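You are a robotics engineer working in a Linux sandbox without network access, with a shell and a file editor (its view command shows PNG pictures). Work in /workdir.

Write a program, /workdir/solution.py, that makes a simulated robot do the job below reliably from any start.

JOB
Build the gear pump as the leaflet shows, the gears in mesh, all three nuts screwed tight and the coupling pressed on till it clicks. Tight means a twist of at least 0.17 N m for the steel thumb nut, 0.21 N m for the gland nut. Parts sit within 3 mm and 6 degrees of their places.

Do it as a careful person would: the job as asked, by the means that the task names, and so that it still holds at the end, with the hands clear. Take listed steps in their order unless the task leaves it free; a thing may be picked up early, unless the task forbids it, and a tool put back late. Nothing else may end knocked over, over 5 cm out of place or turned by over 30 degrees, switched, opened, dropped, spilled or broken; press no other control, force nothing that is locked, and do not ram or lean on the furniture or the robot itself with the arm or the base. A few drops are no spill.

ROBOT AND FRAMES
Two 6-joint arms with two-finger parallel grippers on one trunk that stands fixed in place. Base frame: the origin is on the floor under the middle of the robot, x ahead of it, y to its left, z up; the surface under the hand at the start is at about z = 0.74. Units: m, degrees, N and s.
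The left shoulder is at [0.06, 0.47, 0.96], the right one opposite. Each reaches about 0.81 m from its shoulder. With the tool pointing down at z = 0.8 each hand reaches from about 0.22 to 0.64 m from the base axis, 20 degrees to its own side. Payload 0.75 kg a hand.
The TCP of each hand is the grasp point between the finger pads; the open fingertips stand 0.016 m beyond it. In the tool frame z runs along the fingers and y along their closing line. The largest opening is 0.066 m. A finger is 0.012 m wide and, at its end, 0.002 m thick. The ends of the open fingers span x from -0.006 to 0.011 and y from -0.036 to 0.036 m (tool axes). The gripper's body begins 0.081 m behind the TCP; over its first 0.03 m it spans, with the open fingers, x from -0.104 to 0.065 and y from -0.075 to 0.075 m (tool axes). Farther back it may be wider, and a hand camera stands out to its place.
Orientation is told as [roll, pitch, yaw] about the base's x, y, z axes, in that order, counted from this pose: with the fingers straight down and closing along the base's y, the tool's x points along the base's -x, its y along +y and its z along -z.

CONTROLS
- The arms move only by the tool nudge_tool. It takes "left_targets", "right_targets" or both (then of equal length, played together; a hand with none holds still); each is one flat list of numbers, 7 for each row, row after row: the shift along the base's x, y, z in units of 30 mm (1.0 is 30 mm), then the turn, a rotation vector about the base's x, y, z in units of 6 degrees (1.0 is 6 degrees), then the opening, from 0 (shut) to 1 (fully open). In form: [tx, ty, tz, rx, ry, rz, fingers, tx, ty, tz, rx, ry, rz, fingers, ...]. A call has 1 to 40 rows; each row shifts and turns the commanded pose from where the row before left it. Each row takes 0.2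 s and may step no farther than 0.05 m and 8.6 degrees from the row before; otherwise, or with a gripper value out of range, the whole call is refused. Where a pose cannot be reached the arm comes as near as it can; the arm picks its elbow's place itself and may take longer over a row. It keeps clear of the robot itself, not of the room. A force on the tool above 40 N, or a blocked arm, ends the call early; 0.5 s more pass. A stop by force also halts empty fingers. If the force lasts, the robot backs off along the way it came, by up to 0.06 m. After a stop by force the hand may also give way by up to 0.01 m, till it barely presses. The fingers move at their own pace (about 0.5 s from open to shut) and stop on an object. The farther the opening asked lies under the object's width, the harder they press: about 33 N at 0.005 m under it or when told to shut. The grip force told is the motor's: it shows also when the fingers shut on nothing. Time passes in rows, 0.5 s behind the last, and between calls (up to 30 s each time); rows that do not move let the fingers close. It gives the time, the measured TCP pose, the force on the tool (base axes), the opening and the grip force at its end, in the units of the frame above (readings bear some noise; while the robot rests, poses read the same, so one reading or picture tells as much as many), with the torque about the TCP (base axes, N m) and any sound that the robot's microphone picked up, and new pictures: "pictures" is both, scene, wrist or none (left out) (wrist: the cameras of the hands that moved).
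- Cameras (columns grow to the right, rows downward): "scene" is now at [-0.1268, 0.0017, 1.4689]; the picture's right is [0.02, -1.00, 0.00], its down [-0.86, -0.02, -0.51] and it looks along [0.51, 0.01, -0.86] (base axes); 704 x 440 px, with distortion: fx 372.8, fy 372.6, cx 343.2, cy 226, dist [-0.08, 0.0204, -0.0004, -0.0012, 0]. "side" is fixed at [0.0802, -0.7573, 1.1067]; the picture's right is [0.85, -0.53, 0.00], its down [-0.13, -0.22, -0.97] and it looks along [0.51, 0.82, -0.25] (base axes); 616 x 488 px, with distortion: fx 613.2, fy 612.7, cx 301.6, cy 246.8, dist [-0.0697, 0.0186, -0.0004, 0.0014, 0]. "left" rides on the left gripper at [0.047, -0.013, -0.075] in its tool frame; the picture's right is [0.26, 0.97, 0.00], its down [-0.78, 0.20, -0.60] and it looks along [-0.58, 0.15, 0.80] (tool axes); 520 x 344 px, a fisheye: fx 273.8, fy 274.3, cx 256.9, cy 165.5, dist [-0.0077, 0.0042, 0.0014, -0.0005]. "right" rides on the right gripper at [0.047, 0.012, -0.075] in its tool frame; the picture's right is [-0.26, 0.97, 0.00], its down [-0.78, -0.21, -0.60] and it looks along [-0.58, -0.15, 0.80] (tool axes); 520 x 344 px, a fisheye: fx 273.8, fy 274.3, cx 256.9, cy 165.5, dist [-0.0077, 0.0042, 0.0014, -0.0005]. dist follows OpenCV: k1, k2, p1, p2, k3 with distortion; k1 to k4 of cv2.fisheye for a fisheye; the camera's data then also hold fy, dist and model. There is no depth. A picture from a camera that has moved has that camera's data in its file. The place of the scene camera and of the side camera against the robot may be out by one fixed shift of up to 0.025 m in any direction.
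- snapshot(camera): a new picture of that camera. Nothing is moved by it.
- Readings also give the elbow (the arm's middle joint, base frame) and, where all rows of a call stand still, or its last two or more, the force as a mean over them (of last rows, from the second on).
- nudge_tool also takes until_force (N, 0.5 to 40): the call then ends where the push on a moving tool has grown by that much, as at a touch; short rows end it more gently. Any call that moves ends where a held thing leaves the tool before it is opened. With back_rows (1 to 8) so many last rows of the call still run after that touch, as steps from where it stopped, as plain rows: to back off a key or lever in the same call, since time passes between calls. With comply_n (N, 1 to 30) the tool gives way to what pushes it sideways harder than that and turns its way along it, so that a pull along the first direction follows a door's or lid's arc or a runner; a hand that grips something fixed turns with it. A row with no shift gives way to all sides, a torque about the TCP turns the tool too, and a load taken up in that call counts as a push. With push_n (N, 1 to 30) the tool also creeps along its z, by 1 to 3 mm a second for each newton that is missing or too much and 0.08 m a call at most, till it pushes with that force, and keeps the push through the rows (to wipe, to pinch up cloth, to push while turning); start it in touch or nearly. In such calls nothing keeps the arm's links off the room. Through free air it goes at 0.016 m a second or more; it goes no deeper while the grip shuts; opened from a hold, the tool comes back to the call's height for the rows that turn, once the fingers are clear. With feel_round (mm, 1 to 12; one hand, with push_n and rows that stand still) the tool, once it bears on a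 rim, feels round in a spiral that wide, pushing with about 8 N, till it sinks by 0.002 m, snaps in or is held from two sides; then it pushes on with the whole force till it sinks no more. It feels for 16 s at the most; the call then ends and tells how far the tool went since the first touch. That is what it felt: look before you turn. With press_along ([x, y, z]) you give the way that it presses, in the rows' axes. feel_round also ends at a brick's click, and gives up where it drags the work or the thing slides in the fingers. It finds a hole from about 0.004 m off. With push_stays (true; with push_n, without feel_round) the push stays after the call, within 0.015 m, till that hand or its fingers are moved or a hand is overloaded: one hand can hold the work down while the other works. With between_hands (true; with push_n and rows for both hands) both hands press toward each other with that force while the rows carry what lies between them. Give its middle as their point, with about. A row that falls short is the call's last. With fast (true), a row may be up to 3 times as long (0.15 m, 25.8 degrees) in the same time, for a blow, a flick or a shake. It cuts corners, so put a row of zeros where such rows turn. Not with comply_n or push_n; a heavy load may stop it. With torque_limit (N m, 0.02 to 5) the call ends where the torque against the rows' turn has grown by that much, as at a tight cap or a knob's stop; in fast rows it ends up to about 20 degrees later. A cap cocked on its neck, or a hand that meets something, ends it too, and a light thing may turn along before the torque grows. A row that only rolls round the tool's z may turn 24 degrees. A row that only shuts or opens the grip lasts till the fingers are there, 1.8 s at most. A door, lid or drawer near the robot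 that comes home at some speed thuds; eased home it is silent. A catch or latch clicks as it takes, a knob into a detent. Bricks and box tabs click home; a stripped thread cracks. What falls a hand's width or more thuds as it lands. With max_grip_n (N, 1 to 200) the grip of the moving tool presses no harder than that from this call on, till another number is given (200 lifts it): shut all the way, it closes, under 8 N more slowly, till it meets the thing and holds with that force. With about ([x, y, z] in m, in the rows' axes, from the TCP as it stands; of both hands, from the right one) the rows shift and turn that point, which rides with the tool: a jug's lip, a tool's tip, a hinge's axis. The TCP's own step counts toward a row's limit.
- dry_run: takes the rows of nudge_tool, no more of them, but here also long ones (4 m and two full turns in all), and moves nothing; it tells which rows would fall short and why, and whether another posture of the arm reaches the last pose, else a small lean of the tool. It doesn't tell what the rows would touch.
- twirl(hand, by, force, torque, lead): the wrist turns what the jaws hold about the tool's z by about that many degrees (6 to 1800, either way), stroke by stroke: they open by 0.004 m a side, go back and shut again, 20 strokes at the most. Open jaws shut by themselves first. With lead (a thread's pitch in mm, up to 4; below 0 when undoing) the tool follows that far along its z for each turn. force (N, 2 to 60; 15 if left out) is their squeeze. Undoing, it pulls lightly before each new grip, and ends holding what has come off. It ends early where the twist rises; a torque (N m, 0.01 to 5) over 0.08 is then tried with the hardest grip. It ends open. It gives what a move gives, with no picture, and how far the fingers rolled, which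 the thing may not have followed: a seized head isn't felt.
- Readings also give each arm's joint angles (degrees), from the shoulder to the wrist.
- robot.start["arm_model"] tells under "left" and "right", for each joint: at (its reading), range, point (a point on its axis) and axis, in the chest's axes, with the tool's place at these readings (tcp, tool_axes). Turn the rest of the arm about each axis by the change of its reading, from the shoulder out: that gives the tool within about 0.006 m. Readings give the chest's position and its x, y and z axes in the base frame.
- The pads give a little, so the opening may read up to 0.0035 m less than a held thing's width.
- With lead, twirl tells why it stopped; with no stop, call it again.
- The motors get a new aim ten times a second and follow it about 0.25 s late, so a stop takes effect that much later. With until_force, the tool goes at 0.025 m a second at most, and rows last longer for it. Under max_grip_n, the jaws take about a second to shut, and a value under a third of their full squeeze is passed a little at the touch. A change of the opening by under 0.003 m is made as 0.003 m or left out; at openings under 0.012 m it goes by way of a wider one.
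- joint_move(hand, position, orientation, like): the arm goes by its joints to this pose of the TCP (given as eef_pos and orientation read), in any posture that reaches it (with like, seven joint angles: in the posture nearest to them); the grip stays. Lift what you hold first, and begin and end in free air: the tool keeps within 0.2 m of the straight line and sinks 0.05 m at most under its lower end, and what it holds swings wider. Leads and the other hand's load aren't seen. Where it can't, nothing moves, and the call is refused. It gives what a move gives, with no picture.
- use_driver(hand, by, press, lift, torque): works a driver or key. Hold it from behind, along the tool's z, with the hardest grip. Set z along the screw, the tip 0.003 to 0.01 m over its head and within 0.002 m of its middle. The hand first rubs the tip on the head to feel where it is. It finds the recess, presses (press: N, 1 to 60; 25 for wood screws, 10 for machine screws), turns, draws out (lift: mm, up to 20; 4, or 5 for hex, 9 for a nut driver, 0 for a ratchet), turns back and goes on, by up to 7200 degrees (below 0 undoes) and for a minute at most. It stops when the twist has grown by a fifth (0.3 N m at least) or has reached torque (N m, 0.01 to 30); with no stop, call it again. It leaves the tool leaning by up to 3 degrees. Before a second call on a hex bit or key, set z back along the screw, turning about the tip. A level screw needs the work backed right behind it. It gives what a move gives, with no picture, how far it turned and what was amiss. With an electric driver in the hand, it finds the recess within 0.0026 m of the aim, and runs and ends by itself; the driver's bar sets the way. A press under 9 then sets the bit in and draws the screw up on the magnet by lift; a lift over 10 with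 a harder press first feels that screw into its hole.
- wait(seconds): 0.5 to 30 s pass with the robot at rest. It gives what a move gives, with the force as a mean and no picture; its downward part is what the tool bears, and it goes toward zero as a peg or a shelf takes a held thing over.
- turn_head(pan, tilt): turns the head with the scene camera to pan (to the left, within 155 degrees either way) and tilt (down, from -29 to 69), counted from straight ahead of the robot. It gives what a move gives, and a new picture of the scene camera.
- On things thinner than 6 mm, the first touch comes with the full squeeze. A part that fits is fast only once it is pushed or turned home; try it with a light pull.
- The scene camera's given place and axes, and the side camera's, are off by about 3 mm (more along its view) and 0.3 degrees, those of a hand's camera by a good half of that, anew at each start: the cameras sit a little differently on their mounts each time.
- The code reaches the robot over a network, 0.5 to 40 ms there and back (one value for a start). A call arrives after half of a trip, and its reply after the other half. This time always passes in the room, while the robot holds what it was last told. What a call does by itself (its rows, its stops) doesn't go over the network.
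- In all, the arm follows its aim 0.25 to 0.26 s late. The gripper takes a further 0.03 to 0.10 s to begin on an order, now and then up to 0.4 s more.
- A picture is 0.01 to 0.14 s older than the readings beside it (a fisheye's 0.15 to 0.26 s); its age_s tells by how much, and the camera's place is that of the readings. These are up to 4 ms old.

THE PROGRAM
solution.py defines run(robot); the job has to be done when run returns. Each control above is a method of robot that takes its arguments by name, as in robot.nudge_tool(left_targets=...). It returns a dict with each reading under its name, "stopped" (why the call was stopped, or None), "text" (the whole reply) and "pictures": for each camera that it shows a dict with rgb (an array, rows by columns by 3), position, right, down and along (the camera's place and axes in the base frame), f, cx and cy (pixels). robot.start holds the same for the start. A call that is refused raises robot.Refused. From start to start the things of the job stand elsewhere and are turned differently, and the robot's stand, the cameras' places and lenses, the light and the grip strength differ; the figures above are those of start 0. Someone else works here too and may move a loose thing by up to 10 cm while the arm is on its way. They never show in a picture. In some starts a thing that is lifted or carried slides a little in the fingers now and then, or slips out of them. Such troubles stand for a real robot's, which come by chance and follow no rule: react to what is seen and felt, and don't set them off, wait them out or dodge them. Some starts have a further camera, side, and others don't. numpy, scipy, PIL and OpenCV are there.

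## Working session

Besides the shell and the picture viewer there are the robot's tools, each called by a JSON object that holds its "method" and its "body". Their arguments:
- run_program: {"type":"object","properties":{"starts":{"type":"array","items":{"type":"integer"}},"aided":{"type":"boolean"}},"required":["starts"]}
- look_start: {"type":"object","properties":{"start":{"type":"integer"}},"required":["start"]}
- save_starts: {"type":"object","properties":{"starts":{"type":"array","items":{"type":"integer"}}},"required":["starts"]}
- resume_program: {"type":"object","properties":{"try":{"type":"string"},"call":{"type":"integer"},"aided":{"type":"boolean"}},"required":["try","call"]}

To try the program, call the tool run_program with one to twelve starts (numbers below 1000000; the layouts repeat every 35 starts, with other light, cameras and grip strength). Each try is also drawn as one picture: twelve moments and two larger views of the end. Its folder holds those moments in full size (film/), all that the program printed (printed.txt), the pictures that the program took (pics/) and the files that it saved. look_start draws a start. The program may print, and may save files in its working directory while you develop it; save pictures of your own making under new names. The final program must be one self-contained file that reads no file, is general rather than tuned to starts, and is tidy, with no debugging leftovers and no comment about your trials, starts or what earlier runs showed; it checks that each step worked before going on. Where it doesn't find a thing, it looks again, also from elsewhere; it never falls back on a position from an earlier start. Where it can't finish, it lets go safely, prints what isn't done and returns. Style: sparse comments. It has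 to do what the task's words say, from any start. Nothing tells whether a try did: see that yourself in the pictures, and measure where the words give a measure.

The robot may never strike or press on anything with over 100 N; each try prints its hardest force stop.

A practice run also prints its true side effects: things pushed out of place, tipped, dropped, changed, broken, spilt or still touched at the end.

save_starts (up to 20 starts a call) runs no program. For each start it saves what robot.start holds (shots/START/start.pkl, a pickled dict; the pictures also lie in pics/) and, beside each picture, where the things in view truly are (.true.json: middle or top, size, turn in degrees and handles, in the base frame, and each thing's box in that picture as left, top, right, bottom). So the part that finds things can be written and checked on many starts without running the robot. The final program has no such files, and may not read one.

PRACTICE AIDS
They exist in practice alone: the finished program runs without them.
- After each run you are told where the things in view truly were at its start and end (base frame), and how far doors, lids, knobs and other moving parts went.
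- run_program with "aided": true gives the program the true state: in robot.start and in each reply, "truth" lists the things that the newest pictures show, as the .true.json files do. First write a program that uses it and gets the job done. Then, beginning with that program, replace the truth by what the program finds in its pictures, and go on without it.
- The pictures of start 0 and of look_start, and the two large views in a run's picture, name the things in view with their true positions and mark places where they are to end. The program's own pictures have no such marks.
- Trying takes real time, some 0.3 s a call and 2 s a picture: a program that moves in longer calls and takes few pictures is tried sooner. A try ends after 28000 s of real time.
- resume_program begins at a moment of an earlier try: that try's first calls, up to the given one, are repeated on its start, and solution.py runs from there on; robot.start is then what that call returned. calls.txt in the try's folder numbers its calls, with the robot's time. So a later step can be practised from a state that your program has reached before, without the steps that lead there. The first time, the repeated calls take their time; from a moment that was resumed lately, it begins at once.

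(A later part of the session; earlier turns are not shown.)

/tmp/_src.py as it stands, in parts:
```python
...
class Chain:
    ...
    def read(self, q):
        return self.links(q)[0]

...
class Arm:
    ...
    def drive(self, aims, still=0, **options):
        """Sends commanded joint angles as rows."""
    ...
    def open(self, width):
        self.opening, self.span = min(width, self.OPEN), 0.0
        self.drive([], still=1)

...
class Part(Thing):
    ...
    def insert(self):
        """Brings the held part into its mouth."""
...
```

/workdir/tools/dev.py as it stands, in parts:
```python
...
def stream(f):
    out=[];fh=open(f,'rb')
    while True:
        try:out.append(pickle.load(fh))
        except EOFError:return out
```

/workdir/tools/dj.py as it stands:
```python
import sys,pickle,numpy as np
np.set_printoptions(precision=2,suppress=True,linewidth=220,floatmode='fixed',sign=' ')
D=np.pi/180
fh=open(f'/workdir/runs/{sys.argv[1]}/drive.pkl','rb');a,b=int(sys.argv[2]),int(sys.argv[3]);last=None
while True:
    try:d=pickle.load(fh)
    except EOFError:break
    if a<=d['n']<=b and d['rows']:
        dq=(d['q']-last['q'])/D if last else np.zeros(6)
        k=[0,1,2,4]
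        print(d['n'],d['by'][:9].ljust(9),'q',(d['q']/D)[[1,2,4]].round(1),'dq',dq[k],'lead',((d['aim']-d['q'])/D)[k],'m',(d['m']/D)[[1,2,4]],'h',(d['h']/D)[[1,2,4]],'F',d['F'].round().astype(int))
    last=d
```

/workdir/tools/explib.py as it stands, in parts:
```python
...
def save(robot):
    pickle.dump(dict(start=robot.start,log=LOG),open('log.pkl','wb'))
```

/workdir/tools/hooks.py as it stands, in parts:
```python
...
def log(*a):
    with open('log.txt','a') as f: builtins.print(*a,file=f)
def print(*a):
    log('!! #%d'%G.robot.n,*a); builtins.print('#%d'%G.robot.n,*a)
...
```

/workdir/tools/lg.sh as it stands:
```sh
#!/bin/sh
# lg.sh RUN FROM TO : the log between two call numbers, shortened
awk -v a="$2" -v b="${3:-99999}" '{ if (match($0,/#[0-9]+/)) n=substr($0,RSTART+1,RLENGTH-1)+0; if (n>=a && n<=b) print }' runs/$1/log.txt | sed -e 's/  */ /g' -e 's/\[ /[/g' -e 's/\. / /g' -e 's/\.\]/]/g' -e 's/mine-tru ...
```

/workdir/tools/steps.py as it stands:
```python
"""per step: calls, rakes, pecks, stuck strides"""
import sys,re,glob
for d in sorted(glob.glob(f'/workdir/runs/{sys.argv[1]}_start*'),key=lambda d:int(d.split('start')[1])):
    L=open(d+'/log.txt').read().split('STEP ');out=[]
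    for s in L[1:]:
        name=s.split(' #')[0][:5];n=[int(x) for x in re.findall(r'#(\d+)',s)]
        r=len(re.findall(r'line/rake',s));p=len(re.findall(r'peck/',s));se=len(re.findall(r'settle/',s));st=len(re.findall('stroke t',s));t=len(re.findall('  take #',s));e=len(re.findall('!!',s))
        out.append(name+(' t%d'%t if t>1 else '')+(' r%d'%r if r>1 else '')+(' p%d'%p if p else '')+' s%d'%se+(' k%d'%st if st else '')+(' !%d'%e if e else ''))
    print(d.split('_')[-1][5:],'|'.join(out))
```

{"method": "run_program", "body": {"starts": [0,5,7,8,9,10,11,12,13,14,15,16], "aided": true}}

```text
start 0: the program ran to its end; ended at 1881 s after 1242 calls; force stops 0; side effects: none; picture: runs/046_start0/film.png
truly, at the start (base frame, m): dowel pin middle [0.585, 0.25, 0.76], turned -90.0 degrees; dowel pin middle [0.585, 0.202, 0.76], turned -90.0 degrees; carbon bush middle [0.416, 0.087, 0.747], turned -119.0 degrees; carbon bush middle [0.363, 0.126, 0.747], turned -54.0 degrees; gear case middle [0.494, -0.177, 0.748], turned -93.0 degrees; drive gear middle [0.585, 0.364, 0.785], turned -79.0 degrees; idler gear middle [0.585, 0.304, 0.766], turned -79.0 degrees; pump cover middle [0.658, -0.192, 0.752], turned -77.0 degrees; shaft seal middle [0.473, 0.183, 0.747], turned -88.0 degrees; steel thumb nut middle [0.388, -0.088, 0.75], turned -84.0 degrees; steel thumb nut middle [0.313, -0.071, 0.75], turned -68.0 degrees; gland nut middle [0.362, -0.218, 0.75], turned -69.0 degrees; shaft coupling middle [0.389, 0.285, 0.752], turned -64.0 degrees
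truly, at the end (base frame, m): dowel pin middle [0.589, 0.066, 0.786], turned 166.0 degrees; dowel pin middle [0.589, -0.006, 0.786], turned 178.0 degrees; carbon bush middle [0.575, 0.043, 0.775], turned -165.0 degrees; carbon bush middle [0.575, 0.018, 0.775], turned 43.0 degrees; gear case middle [0.575, 0.03, 0.79], turned -89.0 degrees; drive gear middle [0.575, 0.043, 0.811], turned -168.0 degrees; idler gear middle [0.575, 0.018, 0.792], turned 7.0 degrees; pump cover middle [0.575, 0.03, 0.81], turned -90.0 degrees; shaft seal middle [0.575, 0.043, 0.824], turned -13.0 degrees; steel thumb nut middle [0.575, -0.024, 0.818], turned -73.0 degrees; steel thumb nut middle [0.575, 0.084, 0.818], turned -108.0 degrees; gland nut middle [0.575, 0.043, 0.825], turned -138.0 degrees; shaft coupling middle [0.575, 0.043, 0.851], turned 7.0 degrees
#78 bush: the bush isn't where it was
#134 bush: the bush doesn't go on
#1242 the pump is built

start 5: the program ran to its end; ended at 2063 s after 1318 calls; force stops 0; side effects: none; picture: runs/046_start5/film.png
truly, at the start (base frame, m): dowel pin middle [0.585, 0.25, 0.76], turned -90.0 degrees; dowel pin middle [0.585, 0.202, 0.76], turned -90.0 degrees; carbon bush middle [0.43, 0.082, 0.747], turned -83.0 degrees; carbon bush middle [0.373, 0.184, 0.747], turned -74.0 degrees; gear case middle [0.531, -0.209, 0.748], turned -91.0 degrees; drive gear middle [0.585, 0.364, 0.785], turned -79.0 degrees; idler gear middle [0.585, 0.304, 0.766], turned -79.0 degrees; pump cover middle [0.652, -0.167, 0.752], turned -80.0 degrees; shaft seal middle [0.503, 0.219, 0.747], turned -97.0 degrees; steel thumb nut middle [0.46, -0.081, 0.75], turned -98.0 degrees; steel thumb nut middle [0.333, -0.065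, 0.75], turned -74.0 degrees; gland nut middle [0.359, -0.205, 0.75], turned -59.0 degrees; shaft coupling middle [0.51, 0.399, 0.752], turned -106.0 degrees
truly, at the end (base frame, m): dowel pin middle [0.589, 0.066, 0.787], turned 169.0 degrees; dowel pin middle [0.589, -0.006, 0.787], turned 169.0 degrees; carbon bush middle [0.575, 0.017, 0.775], turned 11.0 degrees; carbon bush middle [0.575, 0.042, 0.775], turned 20.0 degrees; gear case middle [0.574, 0.03, 0.79], turned -90.0 degrees; drive gear middle [0.574, 0.042, 0.811], turned -55.0 degrees; idler gear middle [0.575, 0.017, 0.792], turned -145.0 degrees; pump cover middle [0.574, 0.03, 0.81], turned -90.0 degrees; shaft seal middle [0.574, 0.042, 0.824], turned -48.0 degrees; steel thumb nut middle [0.575, -0.024, 0.818], turned -78.0 degrees; steel thumb nut middle [0.575, 0.084, 0.818], turned -46.0 degrees; gland nut middle [0.574, 0.042, 0.825], turned 21.0 degrees; shaft coupling middle [0.574, 0.042, 0.851], turned -83.0 degrees
#143 bush: the bush doesn't go on
#1318 the pump is built

start 7: the program ran to its end; ended at 1770 s after 1113 calls; force stops 0; side effects: none; picture: runs/046_start7/film.png
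truly, at the start (base frame, m): dowel pin middle [0.585, 0.25, 0.76], turned -90.0 degrees; dowel pin middle [0.585, 0.202, 0.76], turned -90.0 degrees; carbon bush middle [0.462, 0.163, 0.747], turned -64.0 degrees; carbon bush middle [0.511, 0.267, 0.747], turned -98.0 degrees; gear case middle [0.515, -0.181, 0.748], turned -99.0 degrees; drive gear middle [0.585, 0.364, 0.785], turned -79.0 degrees; idler gear middle [0.585, 0.304, 0.766], turned -79.0 degrees; pump cover middle [0.657, -0.132, 0.752], turned -82.0 degrees; shaft seal middle [0.393, 0.185, 0.747], turned -98.0 degrees; steel thumb nut middle [0.427, -0.032, 0.75], turned -126.0 degrees; steel thumb nut middle [0.358, -0.17, 0.75], turned -77.0 degrees; gland nut middle [0.363, -0.261, 0.75], turned -80.0 degrees; shaft coupling middle [0.376, 0.345, 0.752], turned -80.0 degrees
truly, at the end (base frame, m): dowel pin middle [0.589, 0.066, 0.787], turned 169.0 degrees; dowel pin middle [0.589, -0.006, 0.787], turned -169.0 degrees; carbon bush middle [0.575, 0.018, 0.775], turned 13.0 degrees; carbon bush middle [0.575, 0.043, 0.775], turned -165.0 degrees; gear case middle [0.575, 0.03, 0.79], turned -90.0 degrees; drive gear middle [0.574, 0.043, 0.811], turned -27.0 degrees; idler gear middle [0.574, 0.018, 0.792], turned 10.0 degrees; pump cover middle [0.574, 0.03, 0.81], turned -90.0 degrees; shaft seal middle [0.574, 0.043, 0.824], turned -36.0 degrees; steel thumb nut middle [0.575, 0.084, 0.818], turned -118.0 degrees; steel thumb nut middle [0.575, -0.024, 0.818], turned -62.0 degrees; gland nut middle [0.574, 0.042, 0.825], turned -2.0 degrees; shaft coupling middle [0.574, 0.043, 0.851], turned -35.0 degrees
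#351 cover: the cover isn't where it was
#1113 the pump is built

start 8: the program ran to its end; ended at 1719 s after 1141 calls; force stops 0; side effects: none; picture: runs/046_start8/film.png
truly, at the start (base frame, m): dowel pin middle [0.585, 0.25, 0.76], turned -90.0 degrees; dowel pin middle [0.585, 0.202, 0.76], turned -90.0 degrees; carbon bush middle [0.5, 0.064, 0.747], turned -97.0 degrees; carbon bush middle [0.48, 0.114, 0.747], turned -130.0 degrees; gear case middle [0.514, -0.227, 0.748], turned -82.0 degrees; drive gear middle [0.585, 0.364, 0.785], turned -79.0 degrees; idler gear middle [0.585, 0.304, 0.766], turned -79.0 degrees; pump cover middle [0.628, -0.193, 0.752], turned -72.0 degrees; shaft seal middle [0.479, 0.26, 0.747], turned -118.0 degrees; steel thumb nut middle [0.397, -0.106, 0.75], turned -60.0 degrees; steel thumb nut middle [0.376, -0.162, 0.75], turned -129.0 degrees; gland nut middle [0.328, -0.15, 0.75], turned -91.0 degrees; shaft coupling middle [0.432, 0.37, 0.752], turned -72.0 degrees
truly, at the end (base frame, m): dowel pin middle [0.589, 0.066, 0.787], turned 166.0 degrees; dowel pin middle [0.589, -0.006, 0.787], turned -169.0 degrees; carbon bush middle [0.575, 0.043, 0.775], turned -133.0 degrees; carbon bush middle [0.575, 0.018, 0.775], turned -153.0 degrees; gear case middle [0.575, 0.03, 0.79], turned -90.0 degrees; drive gear middle [0.575, 0.043, 0.811], turned -169.0 degrees; idler gear middle [0.575, 0.018, 0.792], turned -135.0 degrees; pump cover middle [0.575, 0.031, 0.81], turned -90.0 degrees; shaft seal middle [0.574, 0.043, 0.824], turned 156.0 degrees; steel thumb nut middle [0.575, 0.084, 0.818], turned -63.0 degrees; steel thumb nut middle [0.575, -0.024, 0.818], turned 140.0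 degrees; gland nut middle [0.575, 0.043, 0.825], turned -83.0 degrees; shaft coupling middle [0.575, 0.043, 0.851], turned -146.0 degrees
#1141 the pump is built

start 9: the program ran to its end; ended at 632 s after 410 calls; force stops 0; side effects: none; picture: runs/046_start9/film.png
truly, at the start (base frame, m): dowel pin middle [0.585, 0.25, 0.76], turned -90.0 degrees; dowel pin middle [0.585, 0.202, 0.76], turned -90.0 degrees; carbon bush middle [0.383, 0.06, 0.747], turned -71.0 degrees; carbon bush middle [0.497, 0.18, 0.747], turned -57.0 degrees; gear case middle [0.51, -0.162, 0.748], turned -99.0 degrees; drive gear middle [0.585, 0.364, 0.785], turned -79.0 degrees; idler gear middle [0.585, 0.304, 0.766], turned -79.0 degrees; pump cover middle [0.659, -0.118, 0.752], turned -117.0 degrees; shaft seal middle [0.54, 0.246, 0.747], turned -86.0 degrees; steel thumb nut middle [0.403, -0.087, 0.75], turned -111.0 degrees; steel thumb nut middle [0.354, -0.116, 0.75], turned -119.0 degrees; gland nut middle [0.397, -0.288, 0.75], turned -64.0 degrees; shaft coupling middle [0.379, 0.324, 0.752], turned -74.0 degrees
truly, at the end (base frame, m): dowel pin middle [0.589, 0.066, 0.787], turned 167.0 degrees; dowel pin middle [0.589, -0.006, 0.787], turned -178.0 degrees; carbon bush middle [0.575, 0.018, 0.775], turned 25.0 degrees; carbon bush middle [0.575, 0.043, 0.775], turned 34.0 degrees; gear case middle [0.574, 0.031, 0.79], turned -90.0 degrees; drive gear middle [0.574, 0.043, 0.811], turned -49.0 degrees; idler gear middle [0.574, 0.018, 0.792], turned -8.0 degrees; pump cover middle [0.659, -0.118, 0.752], turned -117.0 degrees; shaft seal middle [0.54, 0.246, 0.747], turned -86.0 degrees; steel thumb nut middle [0.403, -0.087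, 0.75], turned -111.0 degrees; steel thumb nut middle [0.354, -0.116, 0.75], turned -119.0 degrees; gland nut middle [0.397, -0.288, 0.75], turned -64.0 degrees; shaft coupling middle [0.379, 0.324, 0.752], turned -74.0 degrees
#358 cover: there's no way to draw the cover nearer
#365 cover: there's no way to draw the cover nearer
#372 cover: there's no way to draw the cover nearer
#379 cover: there's no way to draw the cover nearer
#386 cover: there's no way to draw the cover nearer
#393 cover: there's no way to draw the cover nearer
#400 cover: there's no way to draw the cover nearer
#407 cover: there's no way to draw the cover nearer
#407 stopped: the cover couldn't be put on
#410 not done: cover, thumb nut, thumb nut, seal, gland nut, coupling

start 10: the program ran to its end; ended at 1691 s after 1088 calls; force stops 0; side effects: none; picture: runs/046_start10/film.png
truly, at the start (base frame, m): dowel pin middle [0.585, 0.25, 0.76], turned -90.0 degrees; dowel pin middle [0.585, 0.202, 0.76], turned -90.0 degrees; carbon bush middle [0.425, 0.181, 0.747], turned -69.0 degrees; carbon bush middle [0.514, 0.181, 0.747], turned -65.0 degrees; gear case middle [0.513, -0.196, 0.748], turned -105.0 degrees; drive gear middle [0.585, 0.364, 0.785], turned -79.0 degrees; idler gear middle [0.585, 0.304, 0.766], turned -79.0 degrees; pump cover middle [0.674, -0.137, 0.752], turned -97.0 degrees; shaft seal middle [0.505, 0.219, 0.747], turned -78.0 degrees; steel thumb nut middle [0.452, -0.041, 0.75], turned -65.0 degrees; steel thumb nut middle [0.431, -0.123, 0.75], turned -105.0 degrees; gland nut middle [0.312, -0.16, 0.75], turned -74.0 degrees; shaft coupling middle [0.431, 0.33, 0.752], turned -87.0 degrees
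truly, at the end (base frame, m): dowel pin middle [0.589, 0.066, 0.787], turned 169.0 degrees; dowel pin middle [0.589, -0.006, 0.787], turned 169.0 degrees; carbon bush middle [0.575, 0.042, 0.775], turned -126.0 degrees; carbon bush middle [0.575, 0.017, 0.775], turned -136.0 degrees; gear case middle [0.575, 0.03, 0.79], turned -90.0 degrees; drive gear middle [0.574, 0.042, 0.811], turned -169.0 degrees; idler gear middle [0.575, 0.017, 0.792], turned -138.0 degrees; pump cover middle [0.574, 0.03, 0.81], turned -90.0 degrees; shaft seal middle [0.574, 0.042, 0.824], turned -148.0 degrees; steel thumb nut middle [0.575, 0.084, 0.818], turned -89.0 degrees; steel thumb nut middle [0.575, -0.024, 0.818], turned -89.0 degrees; gland nut middle [0.574, 0.042, 0.825], turned -106.0 degrees; shaft coupling middle [0.574, 0.042, 0.851], turned -171.0 degrees
#1088 the pump is built

start 11: the program ran to its end; ended at 1804 s after 1154 calls; force stops 0; side effects: none; picture: runs/046_start11/film.png
truly, at the start (base frame, m): dowel pin middle [0.585, 0.25, 0.76], turned -90.0 degrees; dowel pin middle [0.585, 0.202, 0.76], turned -90.0 degrees; carbon bush middle [0.495, 0.148, 0.747], turned -56.0 degrees; carbon bush middle [0.459, 0.257, 0.747], turned -87.0 degrees; gear case middle [0.511, -0.19, 0.748], turned -76.0 degrees; drive gear middle [0.585, 0.364, 0.785], turned -79.0 degrees; idler gear middle [0.585, 0.304, 0.766], turned -79.0 degrees; pump cover middle [0.686, -0.14, 0.752], turned -102.0 degrees; shaft seal middle [0.486, 0.337, 0.747], turned -112.0 degrees; steel thumb nut middle [0.353, -0.059, 0.75], turned -86.0 degrees; steel thumb nut middle [0.293, -0.064, 0.75], turned -78.0 degrees; gland nut middle [0.351, -0.121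, 0.75], turned -61.0 degrees; shaft coupling middle [0.393, 0.341, 0.752], turned -64.0 degrees
truly, at the end (base frame, m): dowel pin middle [0.589, 0.066, 0.786], turned 168.0 degrees; dowel pin middle [0.589, -0.006, 0.787], turned 178.0 degrees; carbon bush middle [0.575, 0.043, 0.775], turned -102.0 degrees; carbon bush middle [0.575, 0.018, 0.775], turned -172.0 degrees; gear case middle [0.575, 0.03, 0.79], turned -90.0 degrees; drive gear middle [0.575, 0.043, 0.811], turned -166.0 degrees; idler gear middle [0.574, 0.018, 0.792], turned -141.0 degrees; pump cover middle [0.574, 0.031, 0.81], turned -90.0 degrees; shaft seal middle [0.574, 0.043, 0.824], turned 165.0 degrees; steel thumb nut middle [0.575, 0.084, 0.818], turned -125.0 degrees; steel thumb nut middle [0.575, -0.024, 0.818], turned 178.0 degrees; gland nut middle [0.575, 0.043, 0.825], turned -106.0 degrees; shaft coupling middle [0.575, 0.043, 0.851], turned -140.0 degrees
#391 cover: the cover isn't where it was
#1154 the pump is built

start 12: the program ran to its end; ended at 1727 s after 1070 calls; force stops 0; side effects: none; picture: runs/046_start12/film.png
truly, at the start (base frame, m): dowel pin middle [0.585, 0.25, 0.76], turned -90.0 degrees; dowel pin middle [0.585, 0.202, 0.76], turned -90.0 degrees; carbon bush middle [0.484, 0.131, 0.747], turned -82.0 degrees; carbon bush middle [0.437, 0.222, 0.747], turned -114.0 degrees; gear case middle [0.503, -0.199, 0.748], turned -96.0 degrees; drive gear middle [0.585, 0.364, 0.785], turned -79.0 degrees; idler gear middle [0.585, 0.304, 0.766], turned -79.0 degrees; pump cover middle [0.643, -0.144, 0.752], turned -106.0 degrees; shaft seal middle [0.401, 0.255, 0.747], turned -112.0 degrees; steel thumb nut middle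 [0.479, -0.05, 0.75], turned -98.0 degrees; steel thumb nut middle [0.419, -0.065, 0.75], turned -97.0 degrees; gland nut middle [0.294, -0.182, 0.75], turned -102.0 degrees; shaft coupling middle [0.385, 0.328, 0.752], turned -121.0 degrees
truly, at the end (base frame, m): dowel pin middle [0.589, 0.066, 0.786], turned 168.0 degrees; dowel pin middle [0.589, -0.006, 0.787], turned 178.0 degrees; carbon bush middle [0.575, 0.043, 0.775], turned -135.0 degrees; carbon bush middle [0.575, 0.018, 0.775], turned -175.0 degrees; gear case middle [0.574, 0.03, 0.79], turned -90.0 degrees; drive gear middle [0.575, 0.043, 0.811], turned -168.0 degrees; idler gear middle [0.575, 0.018, 0.792], turned -137.0 degrees; pump cover middle [0.574, 0.031, 0.81], turned -90.0 degrees; shaft seal middle [0.574, 0.043, 0.824], turned -178.0 degrees; steel thumb nut middle [0.575, 0.084, 0.818], turned -118.0 degrees; steel thumb nut middle [0.575, -0.024, 0.818], turned -85.0 degrees; gland nut middle [0.575, 0.043, 0.825], turned -125.0 degrees; shaft coupling middle [0.574, 0.043, 0.851], turned 162.0 degrees
#1070 the pump is built

start 13: the program ran to its end; ended at 1772 s after 1146 calls; force stops 0; side effects: none; picture: runs/046_start13/film.png
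truly, at the start (base frame, m): dowel pin middle [0.585, 0.25, 0.76], turned -90.0 degrees; dowel pin middle [0.585, 0.202, 0.76], turned -90.0 degrees; carbon bush middle [0.418, 0.069, 0.747], turned -70.0 degrees; carbon bush middle [0.508, 0.156, 0.747], turned -84.0 degrees; gear case middle [0.531, -0.219, 0.748], turned -89.0 degrees; drive gear middle [0.585, 0.364, 0.785], turned -79.0 degrees; idler gear middle [0.585, 0.304, 0.766], turned -79.0 degrees; pump cover middle [0.65, -0.168, 0.752], turned -70.0 degrees; shaft seal middle [0.383, 0.246, 0.747], turned -53.0 degrees; steel thumb nut middle [0.363, -0.007, 0.75], turned -71.0 degrees; steel thumb nut middle [0.393, -0.056, 0.75], turned -121.0 degrees; gland nut middle [0.368, -0.234, 0.75], turned -120.0 degrees; shaft coupling middle [0.434, 0.292, 0.752], turned -105.0 degrees
truly, at the end (base frame, m): dowel pin middle [0.589, 0.066, 0.787], turned 169.0 degrees; dowel pin middle [0.589, -0.006, 0.787], turned 169.0 degrees; carbon bush middle [0.575, 0.017, 0.775], turned 26.0 degrees; carbon bush middle [0.575, 0.042, 0.775], turned -148.0 degrees; gear case middle [0.575, 0.03, 0.79], turned -90.0 degrees; drive gear middle [0.575, 0.042, 0.811], turned -46.0 degrees; idler gear middle [0.575, 0.017, 0.792], turned -10.0 degrees; pump cover middle [0.575, 0.029, 0.81], turned -90.0 degrees; shaft seal middle [0.575, 0.042, 0.824], turned 6.0 degrees; steel thumb nut middle [0.575, 0.084, 0.818], turned -27.0 degrees; steel thumb nut middle [0.575, -0.024, 0.818], turned -113.0 degrees; gland nut middle [0.575, 0.042, 0.825], turned -45.0 degrees; shaft coupling middle [0.575, 0.042, 0.851], turned -60.0 degrees
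#83 bush: the bush isn't where it was
#1146 the pump is built

start 14: the program ran to its end; ended at 2044 s after 1286 calls; force stops 0; side effects: none; picture: runs/046_start14/film.png
truly, at the start (base frame, m): dowel pin middle [0.585, 0.25, 0.76], turned -90.0 degrees; dowel pin middle [0.585, 0.202, 0.76], turned -90.0 degrees; carbon bush middle [0.398, 0.089, 0.747], turned -77.0 degrees; carbon bush middle [0.505, 0.214, 0.747], turned -107.0 degrees; gear case middle [0.501, -0.146, 0.748], turned -96.0 degrees; drive gear middle [0.585, 0.364, 0.785], turned -79.0 degrees; idler gear middle [0.585, 0.304, 0.766], turned -79.0 degrees; pump cover middle [0.656, -0.183, 0.752], turned -127.0 degrees; shaft seal middle [0.443, 0.21, 0.747], turned -83.0 degrees; steel thumb nut middle [0.483, -0.01, 0.75], turned -108.0 degrees; steel thumb nut middle [0.425, -0.18, 0.75], turned -99.0 degrees; gland nut middle [0.449, -0.278, 0.75], turned -78.0 degrees; shaft coupling middle [0.378, 0.33, 0.752], turned -86.0 degrees
truly, at the end (base frame, m): dowel pin middle [0.589, 0.066, 0.787], turned 169.0 degrees; dowel pin middle [0.589, -0.006, 0.787], turned -169.0 degrees; carbon bush middle [0.575, 0.018, 0.775], turned -130.0 degrees; carbon bush middle [0.575, 0.043, 0.775], turned -168.0 degrees; gear case middle [0.575, 0.03, 0.79], turned -90.0 degrees; drive gear middle [0.574, 0.043, 0.811], turned -162.0 degrees; idler gear middle [0.574, 0.018, 0.792], turned -146.0 degrees; pump cover middle [0.574, 0.031, 0.81], turned -90.0 degrees; shaft seal middle [0.574, 0.043, 0.824], turned -143.0 degrees; steel thumb nut middle [0.575, 0.084, 0.818], turned -146.0 degrees; steel thumb nut middle [0.575, -0.024, 0.818], turned -77.0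 degrees; gland nut middle [0.574, 0.043, 0.825], turned -125.0 degrees; shaft coupling middle [0.574, 0.043, 0.851], turned -159.0 degrees
#1086 gland nut: the gland nut isn't where it was
#1286 the pump is built

start 15: the program ran to its end; ended at 2018 s after 1256 calls; force stops 0; side effects: none; picture: runs/046_start15/film.png
truly, at the start (base frame, m): dowel pin middle [0.585, 0.25, 0.76], turned -90.0 degrees; dowel pin middle [0.585, 0.202, 0.76], turned -90.0 degrees; carbon bush middle [0.62, 0.141, 0.747], turned -59.0 degrees; carbon bush middle [0.517, 0.252, 0.747], turned -119.0 degrees; gear case middle [0.504, -0.12, 0.748], turned -85.0 degrees; drive gear middle [0.585, 0.364, 0.785], turned -79.0 degrees; idler gear middle [0.585, 0.304, 0.766], turned -79.0 degrees; pump cover middle [0.628, -0.171, 0.752], turned -127.0 degrees; shaft seal middle [0.398, 0.292, 0.747], turned -68.0 degrees; steel thumb nut middle [0.405, -0.022, 0.75], turned -87.0 degrees; steel thumb nut middle [0.345, -0.097, 0.75], turned -62.0 degrees; gland nut middle [0.533, -0.241, 0.75], turned -81.0 degrees; shaft coupling middle [0.389, 0.24, 0.752], turned -104.0 degrees
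truly, at the end (base frame, m): dowel pin middle [0.589, 0.066, 0.787], turned 169.0 degrees; dowel pin middle [0.589, -0.006, 0.787], turned 177.0 degrees; carbon bush middle [0.575, 0.042, 0.775], turned -1.0 degrees; carbon bush middle [0.575, 0.018, 0.775], turned 165.0 degrees; gear case middle [0.575, 0.03, 0.79], turned -90.0 degrees; drive gear middle [0.575, 0.042, 0.811], turned -31.0 degrees; idler gear middle [0.575, 0.017, 0.792], turned 11.0 degrees; pump cover middle [0.575, 0.03, 0.81], turned -90.0 degrees; shaft seal middle [0.575, 0.042, 0.824], turned -8.0 degrees; steel thumb nut middle [0.575, 0.084, 0.818], turned -72.0 degrees; steel thumb nut middle [0.575, -0.024, 0.818], turned -54.0 degrees; gland nut middle [0.575, 0.042, 0.825], turned 9.0 degrees; shaft coupling middle [0.575, 0.042, 0.851], turned -37.0 degrees
#1256 the pump is built

start 16: the program ran to its end; ended at 725 s after 466 calls; force stops 0; side effects: none; picture: runs/046_start16/film.png
truly, at the start (base frame, m): dowel pin middle [0.585, 0.25, 0.76], turned -90.0 degrees; dowel pin middle [0.585, 0.202, 0.76], turned -90.0 degrees; carbon bush middle [0.509, 0.082, 0.747], turned -98.0 degrees; carbon bush middle [0.531, 0.146, 0.747], turned -68.0 degrees; gear case middle [0.524, -0.175, 0.748], turned -84.0 degrees; drive gear middle [0.585, 0.364, 0.785], turned -79.0 degrees; idler gear middle [0.585, 0.304, 0.766], turned -79.0 degrees; pump cover middle [0.636, -0.159, 0.752], turned -121.0 degrees; shaft seal middle [0.429, 0.187, 0.747], turned -110.0 degrees; steel thumb nut middle [0.405, -0.13, 0.75], turned -85.0 degrees; steel thumb nut middle [0.463, -0.076, 0.75], turned -101.0 degrees; gland nut middle [0.415, -0.225, 0.75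], turned -95.0 degrees; shaft coupling middle [0.357, 0.237, 0.752], turned -66.0 degrees
truly, at the end (base frame, m): dowel pin middle [0.589, 0.066, 0.786], turned 168.0 degrees; dowel pin middle [0.589, -0.006, 0.786], turned 177.0 degrees; carbon bush middle [0.575, 0.043, 0.775], turned -118.0 degrees; carbon bush middle [0.574, 0.018, 0.775], turned -20.0 degrees; gear case middle [0.574, 0.03, 0.79], turned -90.0 degrees; drive gear middle [0.574, 0.043, 0.811], turned -169.0 degrees; idler gear middle [0.574, 0.018, 0.792], turned -138.0 degrees; pump cover middle [0.257, -0.022, 0.752], turned -61.0 degrees; shaft seal middle [0.429, 0.187, 0.747], turned -110.0 degrees; steel thumb nut middle [0.405, -0.13, 0.75], turned -85.0 degrees; steel thumb nut middle [0.463, -0.076, 0.75], turned -101.0 degrees; gland nut middle [0.415, -0.225, 0.75], turned -95.0 degrees; shaft coupling middle [0.357, 0.237, 0.752], turned -66.0 degrees
#386 cover: the cover isn't where it was
#397 cover: the cover isn't where it was
#408 cover: the cover isn't where it was
#419 cover: the cover isn't where it was
#430 cover: the cover isn't where it was
#441 cover: the cover isn't where it was
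#452 cover: the cover isn't where it was
#463 cover: the cover isn't where it was
#463 stopped: the cover couldn't be put on
#466 not done: cover, thumb nut, thumb nut, seal, gland nut, coupling
```

```bash
cd /workdir; python3 tools/steps.py 046; for s in 0 5 7 8; do grep PROBE runs/046_start$s/log.txt | grep -v " My \| Mh " | sed 's/PROBE//'; done
```

```text
0 bush s0|bush t3 r2 s0 !2|dowel r2 s6|dowel s5|gear  t2 p2 s7|drive s4|idler s2|cover t3 p2 s11|thumb s2 k42|thumb s2 k26|seal s8|gland t2 s3 k18|coupl s3 !1
5 bush s0|bush t2 r7 s0 !1|dowel r2 s1|dowel s1|gear  t2 p2 s20|drive s2|idler s2|cover t3 p4 s13|thumb s2 k38|thumb s4 k39|seal s8|gland t2 s5 k17|coupl s4 !1
7 bush s0|bush s0|dowel s2|dowel s2|gear  t2 s6|drive s2|idler s3|cover t4 p2 s19 !1|thumb s1 k30|thumb s2 k26|seal s6|gland t2 s4 k18|coupl s4 !1
8 bush s0|bush s0|dowel r2 s5|dowel s1|gear  t2 s7|drive s3|idler s4|cover t3 p2 s10|thumb s2 k46|thumb s2 k24|seal s7|gland s4 k16|coupl s1 !1
9 bush s0|bush s0|dowel s2|dowel s4|gear  t3 s10|drive s3|idler s3|cover s0 !10
10 bush s0|bush s0|dowel s3|dowel s2|gear  t2 p2 s8|drive s5|idler s4|cover t3 p5 s9|thumb s1 k31|thumb s1 k26|seal s10|gland s5 k18|coupl s1 !1
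11 bush s0|bush s0|dowel r2 s2|dowel s1|gear  t2 s6|drive s4|idler s3|cover t6 p5 s8 !1|thumb s1 k36|thumb s1 k27|seal s6|gland s5 k16|coupl s2 !1
12 bush s0|bush s0|dowel s1|dowel s1|gear  t2 p2 s6|drive s4|idler s5|cover t3 p2 s11|thumb s1 k31|thumb s2 k27|seal s8|gland s4 k17|coupl s1 !1
13 bush s4|bush t2 s0 !1|dowel s3|dowel s2|gear  t2 s8|drive s2|idler r2 s4|cover t3 p4 s8|thumb s1 k33|thumb s1 k26|seal s7|gland t2 s6 k19|coupl s1 !1
14 bush s0|bush r2 s0|dowel r4 s1|dowel s2|gear  t2 s8|drive s4|idler s3|cover t3 p4 s17|thumb r3 s3 k33|thumb s1 k45|seal s7|gland t3 s3 k17 !1|coupl s4 !1
15 bush s0|bush s0|dowel s2|dowel s5|gear  t3 s11|drive s3|idler s4|cover t3 p4 s10|thumb s2 k37|thumb s1 k46|seal s11|gland t2 s4 k17|coupl s2 !1
16 bush s0|bush s0|dowel s3|dowel s1|gear  t2 s8|drive s3|idler s3|cover t10 s0 !10
   thumb nut right lean 39 0 yaw -72.0  0 yaw -73.0 
     Mz   24   24   10   11    9   12   23   28   29   29   21   17   16   13
     w  20.6 20.9 20.9 20.9 20.6 20.6 20.3 20.6 20.6 20.9 20.9 20.9 20.6 20.6
     lag  0.8  0.4  0.1 -0.1 -0.2  0.5  0.5  0.4  0.6  0.6  0.8  0.4  0.4  0.2
   thumb nut left lean 39  yaw -107.0   yaw -108.0 
     Mz   29   18   16   17    3    9   24   21   43   27   18   14   24   11
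     w  20.6 20.9 20.9 20.9 20.6 20.6 20.3 20.3 20.6 20.6 20.9 20.9 20.9 20.6
     lag  0.7  0.7  0.4  0.8  0.4  0.1  0.5  0.7  1.4  1.1  0.9  0.5  0.6  0.4
   gland nut left lean 39  yaw -136.0   yaw -138.0 
     Mz   32   45   41   30   30   27    8   -1   27   53   42   38   31   22
     w  28.7 28.7 29.0 29.3 29.3 29.3 29.0 28.7 28.7 28.7 29.0 29.0 29.3 29.3
     lag  0.7  1.4  1.4  1.1  0.9  0.7  0.2 -0.0  0.3  1.6  1.4  1.6  1.3  1.0
   thumb nut right lean 45 0 yaw -76.0  0 yaw -78.0 
     Mz   27   27   25   19   14    9   13   13   32   31   23   18   14   11
     w  20.6 20.7 20.8 20.8 20.8 20.6 20.6 20.4 20.6 20.6 20.8 20.8 20.8 20.7
     lag  0.6  0.3  0.4  0.3  0.2 -0.1  0.4  0.3  0.4  1.1  1.1  0.8  0.5  0.6
   thumb nut left lean 39 0 yaw -45.0  0 yaw -46.0 
     Mz   26   24    9   16   16   29   31   28   14   13   13   10   19   23
     w  20.8 20.8 20.7 20.6 20.4 20.4 20.6 20.7 20.8 20.8 20.8 20.6 20.6 20.4
     lag  0.7  0.6 -0.0  0.3  0.7  1.0  1.3  1.1  0.7  0.6  0.6  0.2  0.8  0.9
   gland nut left lean 42  0 yaw 22.0   0 yaw 21.0 
     Mz   22   22   15    4   21   44   54   42   35   30   28   13    2   33
     w  29.3 29.3 29.3 29.0 28.6 28.6 28.8 29.1 29.3 29.3 29.3 29.1 28.8 28.6
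     lag  0.7  1.0  0.6  0.3  0.1  1.1  1.6  1.6  1.4  1.3  1.0  0.8  0.4  0.8
   thumb nut right lean 42 0 yaw -61.0  0 yaw -63.0 
     Mz   11   18   27   40   19   17   16   16   13   12   22   30   40   29
     w  20.6 20.4 20.4 20.6 20.8 20.8 20.8 20.8 20.6 20.6 20.4 20.4 20.6 20.8
     lag -0.1  0.3  0.6  0.7  0.5  0.1 -0.0  0.1 -0.3  0.1  0.8  0.8  0.8  0.9
   thumb nut left lean 39  yaw -116.0   yaw -118.0 
     Mz   20   27   35   39   28   26   17   13   13   22   26   37   33   20
     w  20.6 20.4 20.6 20.6 20.8 21.0 20.8 20.8 20.6 20.6 20.6 20.6 20.8 20.8
     lag  0.5  0.7  1.6  0.9  1.0  1.0  0.5  0.4  0.4  0.6  1.3  1.7  1.3  0.9
   gland nut left lean 42 t 0 yaw 0.0   0 yaw -2.0 
     Mz   35   31    9   26   32   60   59   49   42   33   28    8   33   43
     w  29.4 29.2 29.0 28.6 28.6 28.8 29.0 29.2 29.4 29.4 29.2 28.8 28.6 28.6
     lag  1.0  1.2  0.4  0.0  0.4  1.4  1.4  1.3  1.1  0.9  0.9  0.5  0.4  0.9
   thumb nut right lean 39 0 yaw 141.0  0 yaw 140.0 
     Mz   32   23   13    4   11   24   12   35   15   18   19   12   10   11
     w  20.6 20.6 20.6 20.6 20.6 20.3 20.6 20.6 20.6 20.6 20.6 20.6 20.6 20.6
     lag  0.2  0.3  0.0  0.1 -0.1  0.2  0.6  0.6 -0.1  0.3  0.1  0.0  0.1  0.7
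   thumb nut left lean 36 0 yaw -61.0  0 yaw -63.0 
     Mz   15   31   42   41   21   27   17    5   19   22   30   36   26   27
     w  20.3 20.3 20.6 20.6 20.6 20.6 20.6 20.6 20.6 20.3 20.6 20.6 20.6 21.0
     lag  0.4  1.1  1.4  0.9  0.6  0.7  0.4  0.2  0.2  0.7  1.4  1.2  0.8  0.7
   gland nut left lean 39 0 yaw -81.0  0 yaw -83.0 
     Mz   41   53   41   37   28   23   21    6   37   53   45   37   31   25
     w  28.7 28.7 29.0 29.4 29.4 29.4 29.0 28.7 28.7 28.7 29.0 29.0 29.4 29.4
     lag  1.0  1.3  1.7  1.0  1.4  0.7  0.3 -0.0  0.7  1.4  1.7  1.2  1.3  1.1
```

```bash
cd /workdir && for s in 10 11 12 13 14 15; do grep "PROBE   Mz" runs/046_start$s/log.txt | python3 -c "
import sys
print($s,[sorted(map(int,l.split()[2:]))[-2:] for l in sys.stdin])"; done; python3 - <<'E'
import sys,re;sys.path.insert(0,'tools')
from dev import *
for s in (5,14,15):
    dd=f'runs/046_start{s}';D={d['n']:d for d in stream(dd+'/drive.pkl')}
    for b in open(dd+'/log.txt').read().split('STEP ')[1:]:
        if 'stroke t' in b:
            N=[int(n) for n in re.findall(r'#(\d+) stroke t',b)]
            P=[d for n,d in D.items() if N[-1]<n<N[-1]+30 and d['rows']==1 and d['by'].startswith('_')][:14]
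            print(s,b[:5],re.findall(r'sweep (\d+) \[(.*?)\]',b)[-1],'\n   Mz',' '.join('%d'%(100*D[n]['M'][2]) for n in N),'\n   open',' '.join('%d'%(100*d['M'][2]) for d in P),'\n   h',' '.join(re.findall(r'-> (\S+)',b)))
E
```

```text
10 [[27, 32], [34, 36], [44, 51]]
11 [[31, 32], [39, 47], [47, 49]]
12 [[32, 32], [35, 37], [40, 47]]
13 [[34, 45], [33, 34], [56, 61]]
14 [[30, 42], [35, 35], [52, 54]]
15 [[32, 40], [30, 37], [48, 48]]
5 thumb ('45', '75.65  5.65') 
   Mz 24 15 10 15 13 11 13 17 10 16 12 17 13 13 10 15 12 11 12 7 13 17 11 18 13 11 7 19 22 12 48 21 30 33 20 26 34 38 
   open -2 11 9 11 28 
   h 5.5 6.0 5.3 3.9 3.4 2.7 1.8 1.2 0.5 0.6 0.6 0.6 0.5 0.4 0.5 0.5
5 thumb ('39', ' 18.38 -91.62') 
   Mz 14 11 10 14 12 10 12 15 12 12 13 12 13 11 14 12 13 16 11 37 43 27 11 13 17 18 16 22 23 22 20 21 22 14 6 27 25 27 51 
   open 4 9 7 13 13 10 14 19 
   h 5.3 4.3 3.2 1.8 0.8 -0.3 -0.1 -0.5 -0.4 -0.4 -0.1 -0.4 -0.5 -0.3
5 gland ('42', '  0.55 -84.45') 
   Mz 11 11 10 15 10 8 7 12 11 10 11 18 60 5 27 32 43 
   open 6 3 6 3 7 12 
   h 3.7 2.9 1.6 0.2 -0.0 -0.2 -0.1 -0.4 0.1
14 thumb ('42', '81.03  1.03') 
   Mz 14 8 12 6 12 10 13 15 11 14 13 9 10 14 13 14 14 12 13 12 12 9 8 18 16 11 47 20 25 31 27 17 26 
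   open 3 1 3 -4 8 7 12 13 8 
   h 6.2 5.2 4.3 3.4 2.4 1.8 0.6 0.2 -0.0 0.0 0.3 0.1 0.1 -0.0
14 thumb ('39', ' 18.18 -91.82') 
   Mz 15 19 15 19 15 15 12 14 11 18 17 12 7 18 18 15 9 17 20 48 30 19 21 22 26 20 20 24 25 25 21 26 26 33 36 30 32 31 30 45 21 28 28 39 43 
   open 6 5 5 10 10 9 21 16 18 
   h 6.0 5.0 3.7 2.3 1.3 0.0 0.1 0.0 0.1 0.1 0.2 0.2 0.2 0.3 0.1 0.0 0.1 0.0 0.2 0.3 0.1
14 gland ('42', '  5.35 -84.65') 
   Mz 19 11 13 9 8 22 3 11 18 10 11 14 56 49 9 24 48 
   open 6 12 9 11 12 
   h 3.9 2.6 1.3 -0.0 -0.0 0.0 -0.2 -0.4 -0.2
15 thumb ('42', '75.57  5.57') 
   Mz 10 7 12 14 6 9 6 10 8 8 10 8 11 9 10 11 12 5 5 7 6 8 5 3 2 9 7 13 10 9 26 19 24 37 27 19 28 
   open 2 5 4 6 9 2 3 2 
   h 6.1 5.2 4.6 3.8 2.7 2.3 1.5 0.7 0.2 -0.0 0.2 0.0 0.2 0.3
15 thumb ('42', ' 18.36 -86.64') 
   Mz 21 20 20 17 25 21 18 23 15 19 19 17 20 16 21 23 22 19 17 17 35 40 30 24 31 26 22 25 23 24 26 24 26 27 28 28 28 27 28 25 22 28 32 27 27 36 
   open 9 11 15 12 11 14 11 21 15 21 19 15 
   h 5.8 3.9 2.7 1.4 0.2 -0.8 -0.8 -0.9 -0.8 -0.8 -1.0 -0.9 -0.8 -0.9 -0.8
15 gland ('45', '  5.51 -79.49') 
   Mz 13 16 15 20 17 22 23 13 14 24 24 19 44 59 27 33 47 
   open 1 7 13 12 10 17 17 12 
   h 3.7 2.4 0.7 -0.3 -0.8 -0.9 -0.8 -0.9 -0.9
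```

```bash
cd /workdir && tools/lg.sh 046_start16 325 398 | grep -v "survey" | cut -c1-170; echo; tools/lg.sh 046_start9 345 359 | cut -c1-170
```

```text
 fit #329 spot cover [-0.6 -0.2 0 0 0 0.2] 0.77 222 pic 111 ok T [61 -189] foot 0 tilt 0 yaw -121.0 | d [-0.2 -0.5 -0.4]
 drag #329 cover [632 -168.2 -29.8]
 take #329 cover right heading 60 lean 42 put None [632 -168.2 -29.8]
 fit #333 spot cover [-0.2 0.9 0.4 -0 0 0.1] 0.72 169 pic 112 ok T [61 -189] foot 0 tilt 0 yaw -121.0 | d [0.1 0.4 0 ]
 fit #336 spot cover [-0.1 -0.5 0.4 -0 0.1 -0.2] 0.61 182 pic 113 ok T [61 -189] foot 0 tilt 0 yaw -121.0 | d [-0.2 -0 0.5]
 fit #338 spot cover [0 -0.2 -0.2 -0 0.1 -0.1] 0.62 197 pic 114 ok T [61 -189] foot 0 tilt 0 yaw -121.0 | d [-0.3 -0.2 0.3]
 shut #340 [0.6 1.1 -0.8] w 21.7 32.2
 fit #341 spot cover [-0 0.4 0.1 0.1 -0 0 ] 0.50 137 pic 115 ok T [61 -189] foot 0 tilt 0 yaw -121.0 | d [-0.1 0.1 0.4]
 release #345 cover
 fit #352 spot cover [0.1 -0.9 0 0 -0 -0.5] 0.78 217 pic 116 ok T [-44 -246] foot 0 tilt 0 yaw -121.0 | d [0.2 0.4 -0.4]
 fit #352 spot thumb nut [0 0 0 0 0 0] 0.00 0 pic 117 NO T [-170 -160] foot 0 tilt 0 yaw -85.0 | d [4.2 -0.3 -0.2]
 fit #352 spot thumb nut [-0.5 0.7 0.2 -0 0 0 ] 0.72 33 pic 118 ok T [-112 -106] foot 0 tilt 0 yaw -101.0 | d [-0.6 1.6 0 ]
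 fit #352 spot gland nut [0 0 0 0 0 0] 0.00 0 pic 119 NO T [-160 -255] foot 0 tilt 0 yaw -95.0 | d [-0.9 1.7 -0.2]
 take #352 cover right heading 85 lean 35 put None [528 -225.4 -30.3]
 fit #356 spot cover [-0.3 0.3 0.6 0.1 0.1 -0 ] 0.74 181 pic 120 ok T [-44 -246] foot 0 tilt 0 yaw -121.0 | d [0.1 0.9 0.2]
 fit #359 spot cover [0.3 0.1 0.2 -0.1 0 0 ] 0.73 244 pic 121 ok T [-44 -246] foot 0 tilt 0 yaw -121.0 | d [0.5 0.8 0.4]
 fit #361 spot cover [-0.3 0.1 0.1 -0 -0 0.2] 0.73 212 pic 122 ok T [-44 -246] foot 0 tilt 0 yaw -121.0 | d [0.3 1.1 0.5]
 shut #363 [0.4 -0.2 -0.5] w 21.4 32.2
 fit #364 spot cover [0.3 0.2 0 -0 0 -0.2] 0.71 170 pic 123 ok T [-44 -245] foot 0 tilt 0 yaw -121.0 | d [0.6 0.1 0.5]
 fit #367 held cover [-0.1 0.3 -0 2.1 1.2 0.1] 0.75 193 pic 124 near 0.75 far 0.75 lean 32.5 T [-41 -245] foot 50 tilt 2 yaw -120.0 | d [-0.4 0.3 0.4]
 put_down #367 cover
 fit #371 held cover [0 0 0 1 0.7 0.1] 0.64 167 pic 125 near 0.64 far 0.64 lean 31.3 T [-226 -34] foot 22 tilt 1 yaw -69.0 | d [0.6 0.2 0.6]
 release #373 cover
 fit #382 spot cover [0.2 0.1 -0.1 0 -0 -0.2] 0.72 177 pic 126 ok T [-222 -32] foot 0 tilt 0 yaw -70.0 | d [0.6 -0.6 -0.5]
 fit #382 spot thumb nut [0 0 0 0 0 0] 0.00 0 pic 127 NO T [-170 -160] foot 0 tilt 0 yaw -85.0 | d [4.2 -0.3 -0.2]
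 fit #382 spot thumb nut [0 0 0 0 0 0] 0.00 0 pic 128 NO T [-112 -106] foot 0 tilt 0 yaw -101.0 | d [-0.6 1.6 0 ]
 take #382 cover left heading -28 lean 40 put None [348 -14.4 20.3]
 fit #386 spot cover [-0.6 0.2 -0.5 0 0 0.1] 0.03 9 pic 129 NO T [-318 -52] foot 0 tilt 0 yaw -61.0 | d [96.6 19.4 -0.5]
!! #386 cover: the cover isn't where it was
 fit #393 spot cover [-2.3 -0.1 1 0.3 -0.2 0.6] 0.70 174 pic 130 ok T [-318 -52] foot 0 tilt 0 yaw -61.0 | d [-0.2 0.8 0.6]
 take #393 cover left heading -19 lean 40 put None [251.4 -34.1 29.2]
 fit #397 spot cover [0.5 -0.8 0 0.1 0 -0.6] 0.06 21 pic 131 NO T [-318 -52] foot 0 tilt 0 yaw -61.0 | d [-0.2 0.8 0.6]
!! #397 cover: the cover isn't where it was

 fit #347 jig [-0.3 -0.1 -0.1 -0.2 0.2 -0.1] 0.65 217 pic 114 ok
 fit #347 height idler gear [-0.2 0 2.8 0 -0 -0.7] 0.37 28 pic 115 -> None T [-1 -12] foot 30 tilt 0 yaw -8.0 | d [1 -0.5 -0.8]
 fit #351 jig [-0.3 0 -0.6 -0.1 0 0 ] 0.64 278 pic 116 ok
 fit #351 height idler gear [0.1 0.4 0.6 -0.2 0 -0 ] 0.58 28 pic 117 -> 0.6 T [-1 -12] foot 30 tilt 0 yaw -8.0 | d [0.5 -0.5 -0.1]
STEP cover #351 t515
 survey #355 cover [644 -116.6 -27 ] T [84 -148] foot 0 tilt 0 yaw -117.0 | d [0.7 -0.3 0.1]
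 survey #355 thumb nut [342 -114.5 0 ] T [-221 -146] foot 0 tilt 0 yaw -119.0 | d [3.7 -0.8 -0.2]
 survey #355 thumb nut [389 -85 0] T [-172 -117] foot 0 tilt 0 yaw -111.0 | d [1.6 -0.2 0 ]
 survey #355 seal [524.8 248.4 0 ] T [-35 216] foot 0 tilt 0 yaw -86.0 | d [-0.4 0.5 -0.8]
 survey #355 gland nut [381 -285.5 0 ] T [-178 -318] foot 0 tilt 0 yaw -64.0 | d [0.1 0.2 -0.2]
 survey #355 coupling [367.5 329.5 0 ] T [-196 294] foot 0 tilt 0 yaw -74.0 | d [3.2 3.2 0 ]
 fit #358 spot cover [0.3 0.4 -0.3 -0.1 0 0.3] 0.75 217 pic 118 ok T [84 -148] foot 0 tilt 0 yaw -117.0 | d [1.1 -0.1 -0.2]
 drag #358 cover [644.4 -116.4 -26.8]
!! #358 cover: there's no way to draw the cover nearer
```

```bash
cd /workdir && python3 -c "
from PIL import Image
a=[Image.open(f'runs/046_start16/dbg/{n}.jpg').resize((700,463)) for n in (130,131)]
m=Image.new('RGB',(1400,463));[m.paste(x,(700*i,0)) for i,x in enumerate(a)];m.save('pics/m.png')"; python3 tools/dj.py 046_start16 393 398; grep -n "#39[4-7] " runs/046_start16/log.txt | cut -c1-300
```

```text
394 cross/tra q [ 23.40  98.40  50.10] dq [14.00  1.95  4.98 -1.08] lead [ 0.16 -0.29  0.00 -0.07] m [-1.04 -0.44  0.00] h [ 0.80  0.34  0.16] F [ 1 -1  3]
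396 line/take q [  31.10  101.10   44.30] dq [ 0.45  7.69  2.68 -5.81] lead [ 0.17 -0.17  0.17 -0.38] m [-1.06 -0.38  0.05] h [ 0.81  0.34  0.16] F [ 0  0  4]
398 line/cros q [ 21.60  98.30  51.90] dq [-0.10 -9.49 -2.84  7.58] lead [ 0.01 -1.61 -1.18  0.33] m [-1.01 -0.43 -0.01] h [ 0.79  0.34  0.16] F [ 0 -2 -6]
280:    fit #397 spot cover [ 0.5 -0.8  0.   0.1  0.  -0.6] 0.06 21 pic 131 NO TRUE at [-318.  -52.] foot 0 tilt 0 yaw -61.0 | mine-true [-0.2  0.8  0.6]
281:!! #397 cover: the cover isn't where it was
```

View /workdir/pics/m.png

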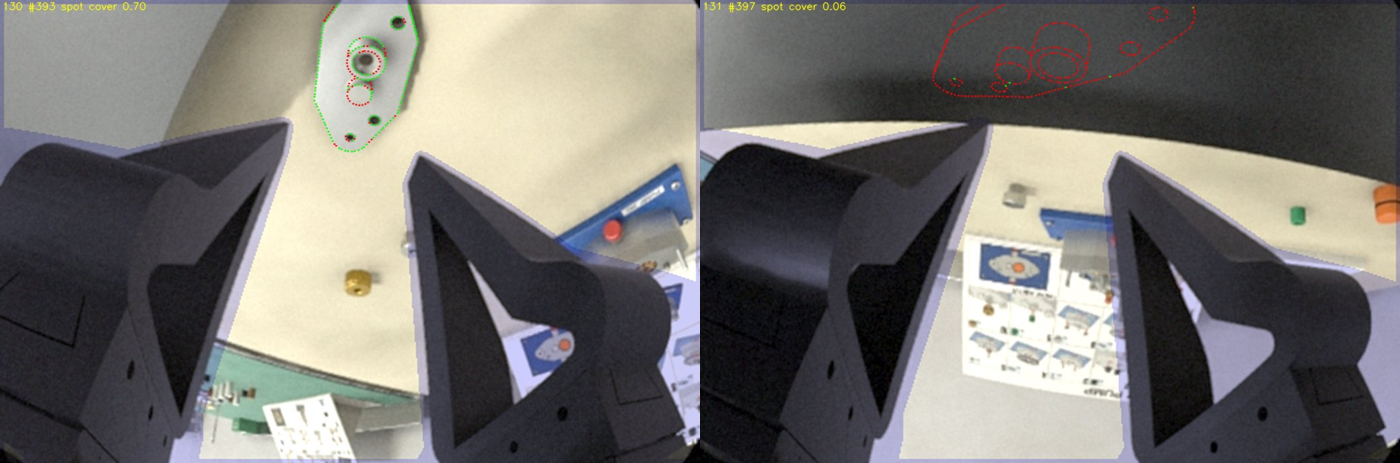

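```bash
cd /workdir && ls runs/046_start16/film runs/046_start16/pics | head -30; python3 -c "
from PIL import Image
im=Image.open('runs/046_start16/film.png');print(im.size);im.thumbnail((1500,1500));im.save('pics/m.png')"
```

```text
runs/046_start16/film:
00_0s.png
01_39s.png
02_75s.png
03_112s.png
04_157s.png
05_221s.png
06_268s.png
07_373s.png
08_503s.png
09_597s.png
10_662s.png
11_725s.png

runs/046_start16/pics:
000_left.json
000_left.png
000_right.json
000_right.png
000_scene.json
000_scene.png
000_side.json
000_side.png
008_scene.json
008_scene.png
012_right.json
012_right.png
016_right.json
016_right.png
020_right.json
(1280, 1000)
```

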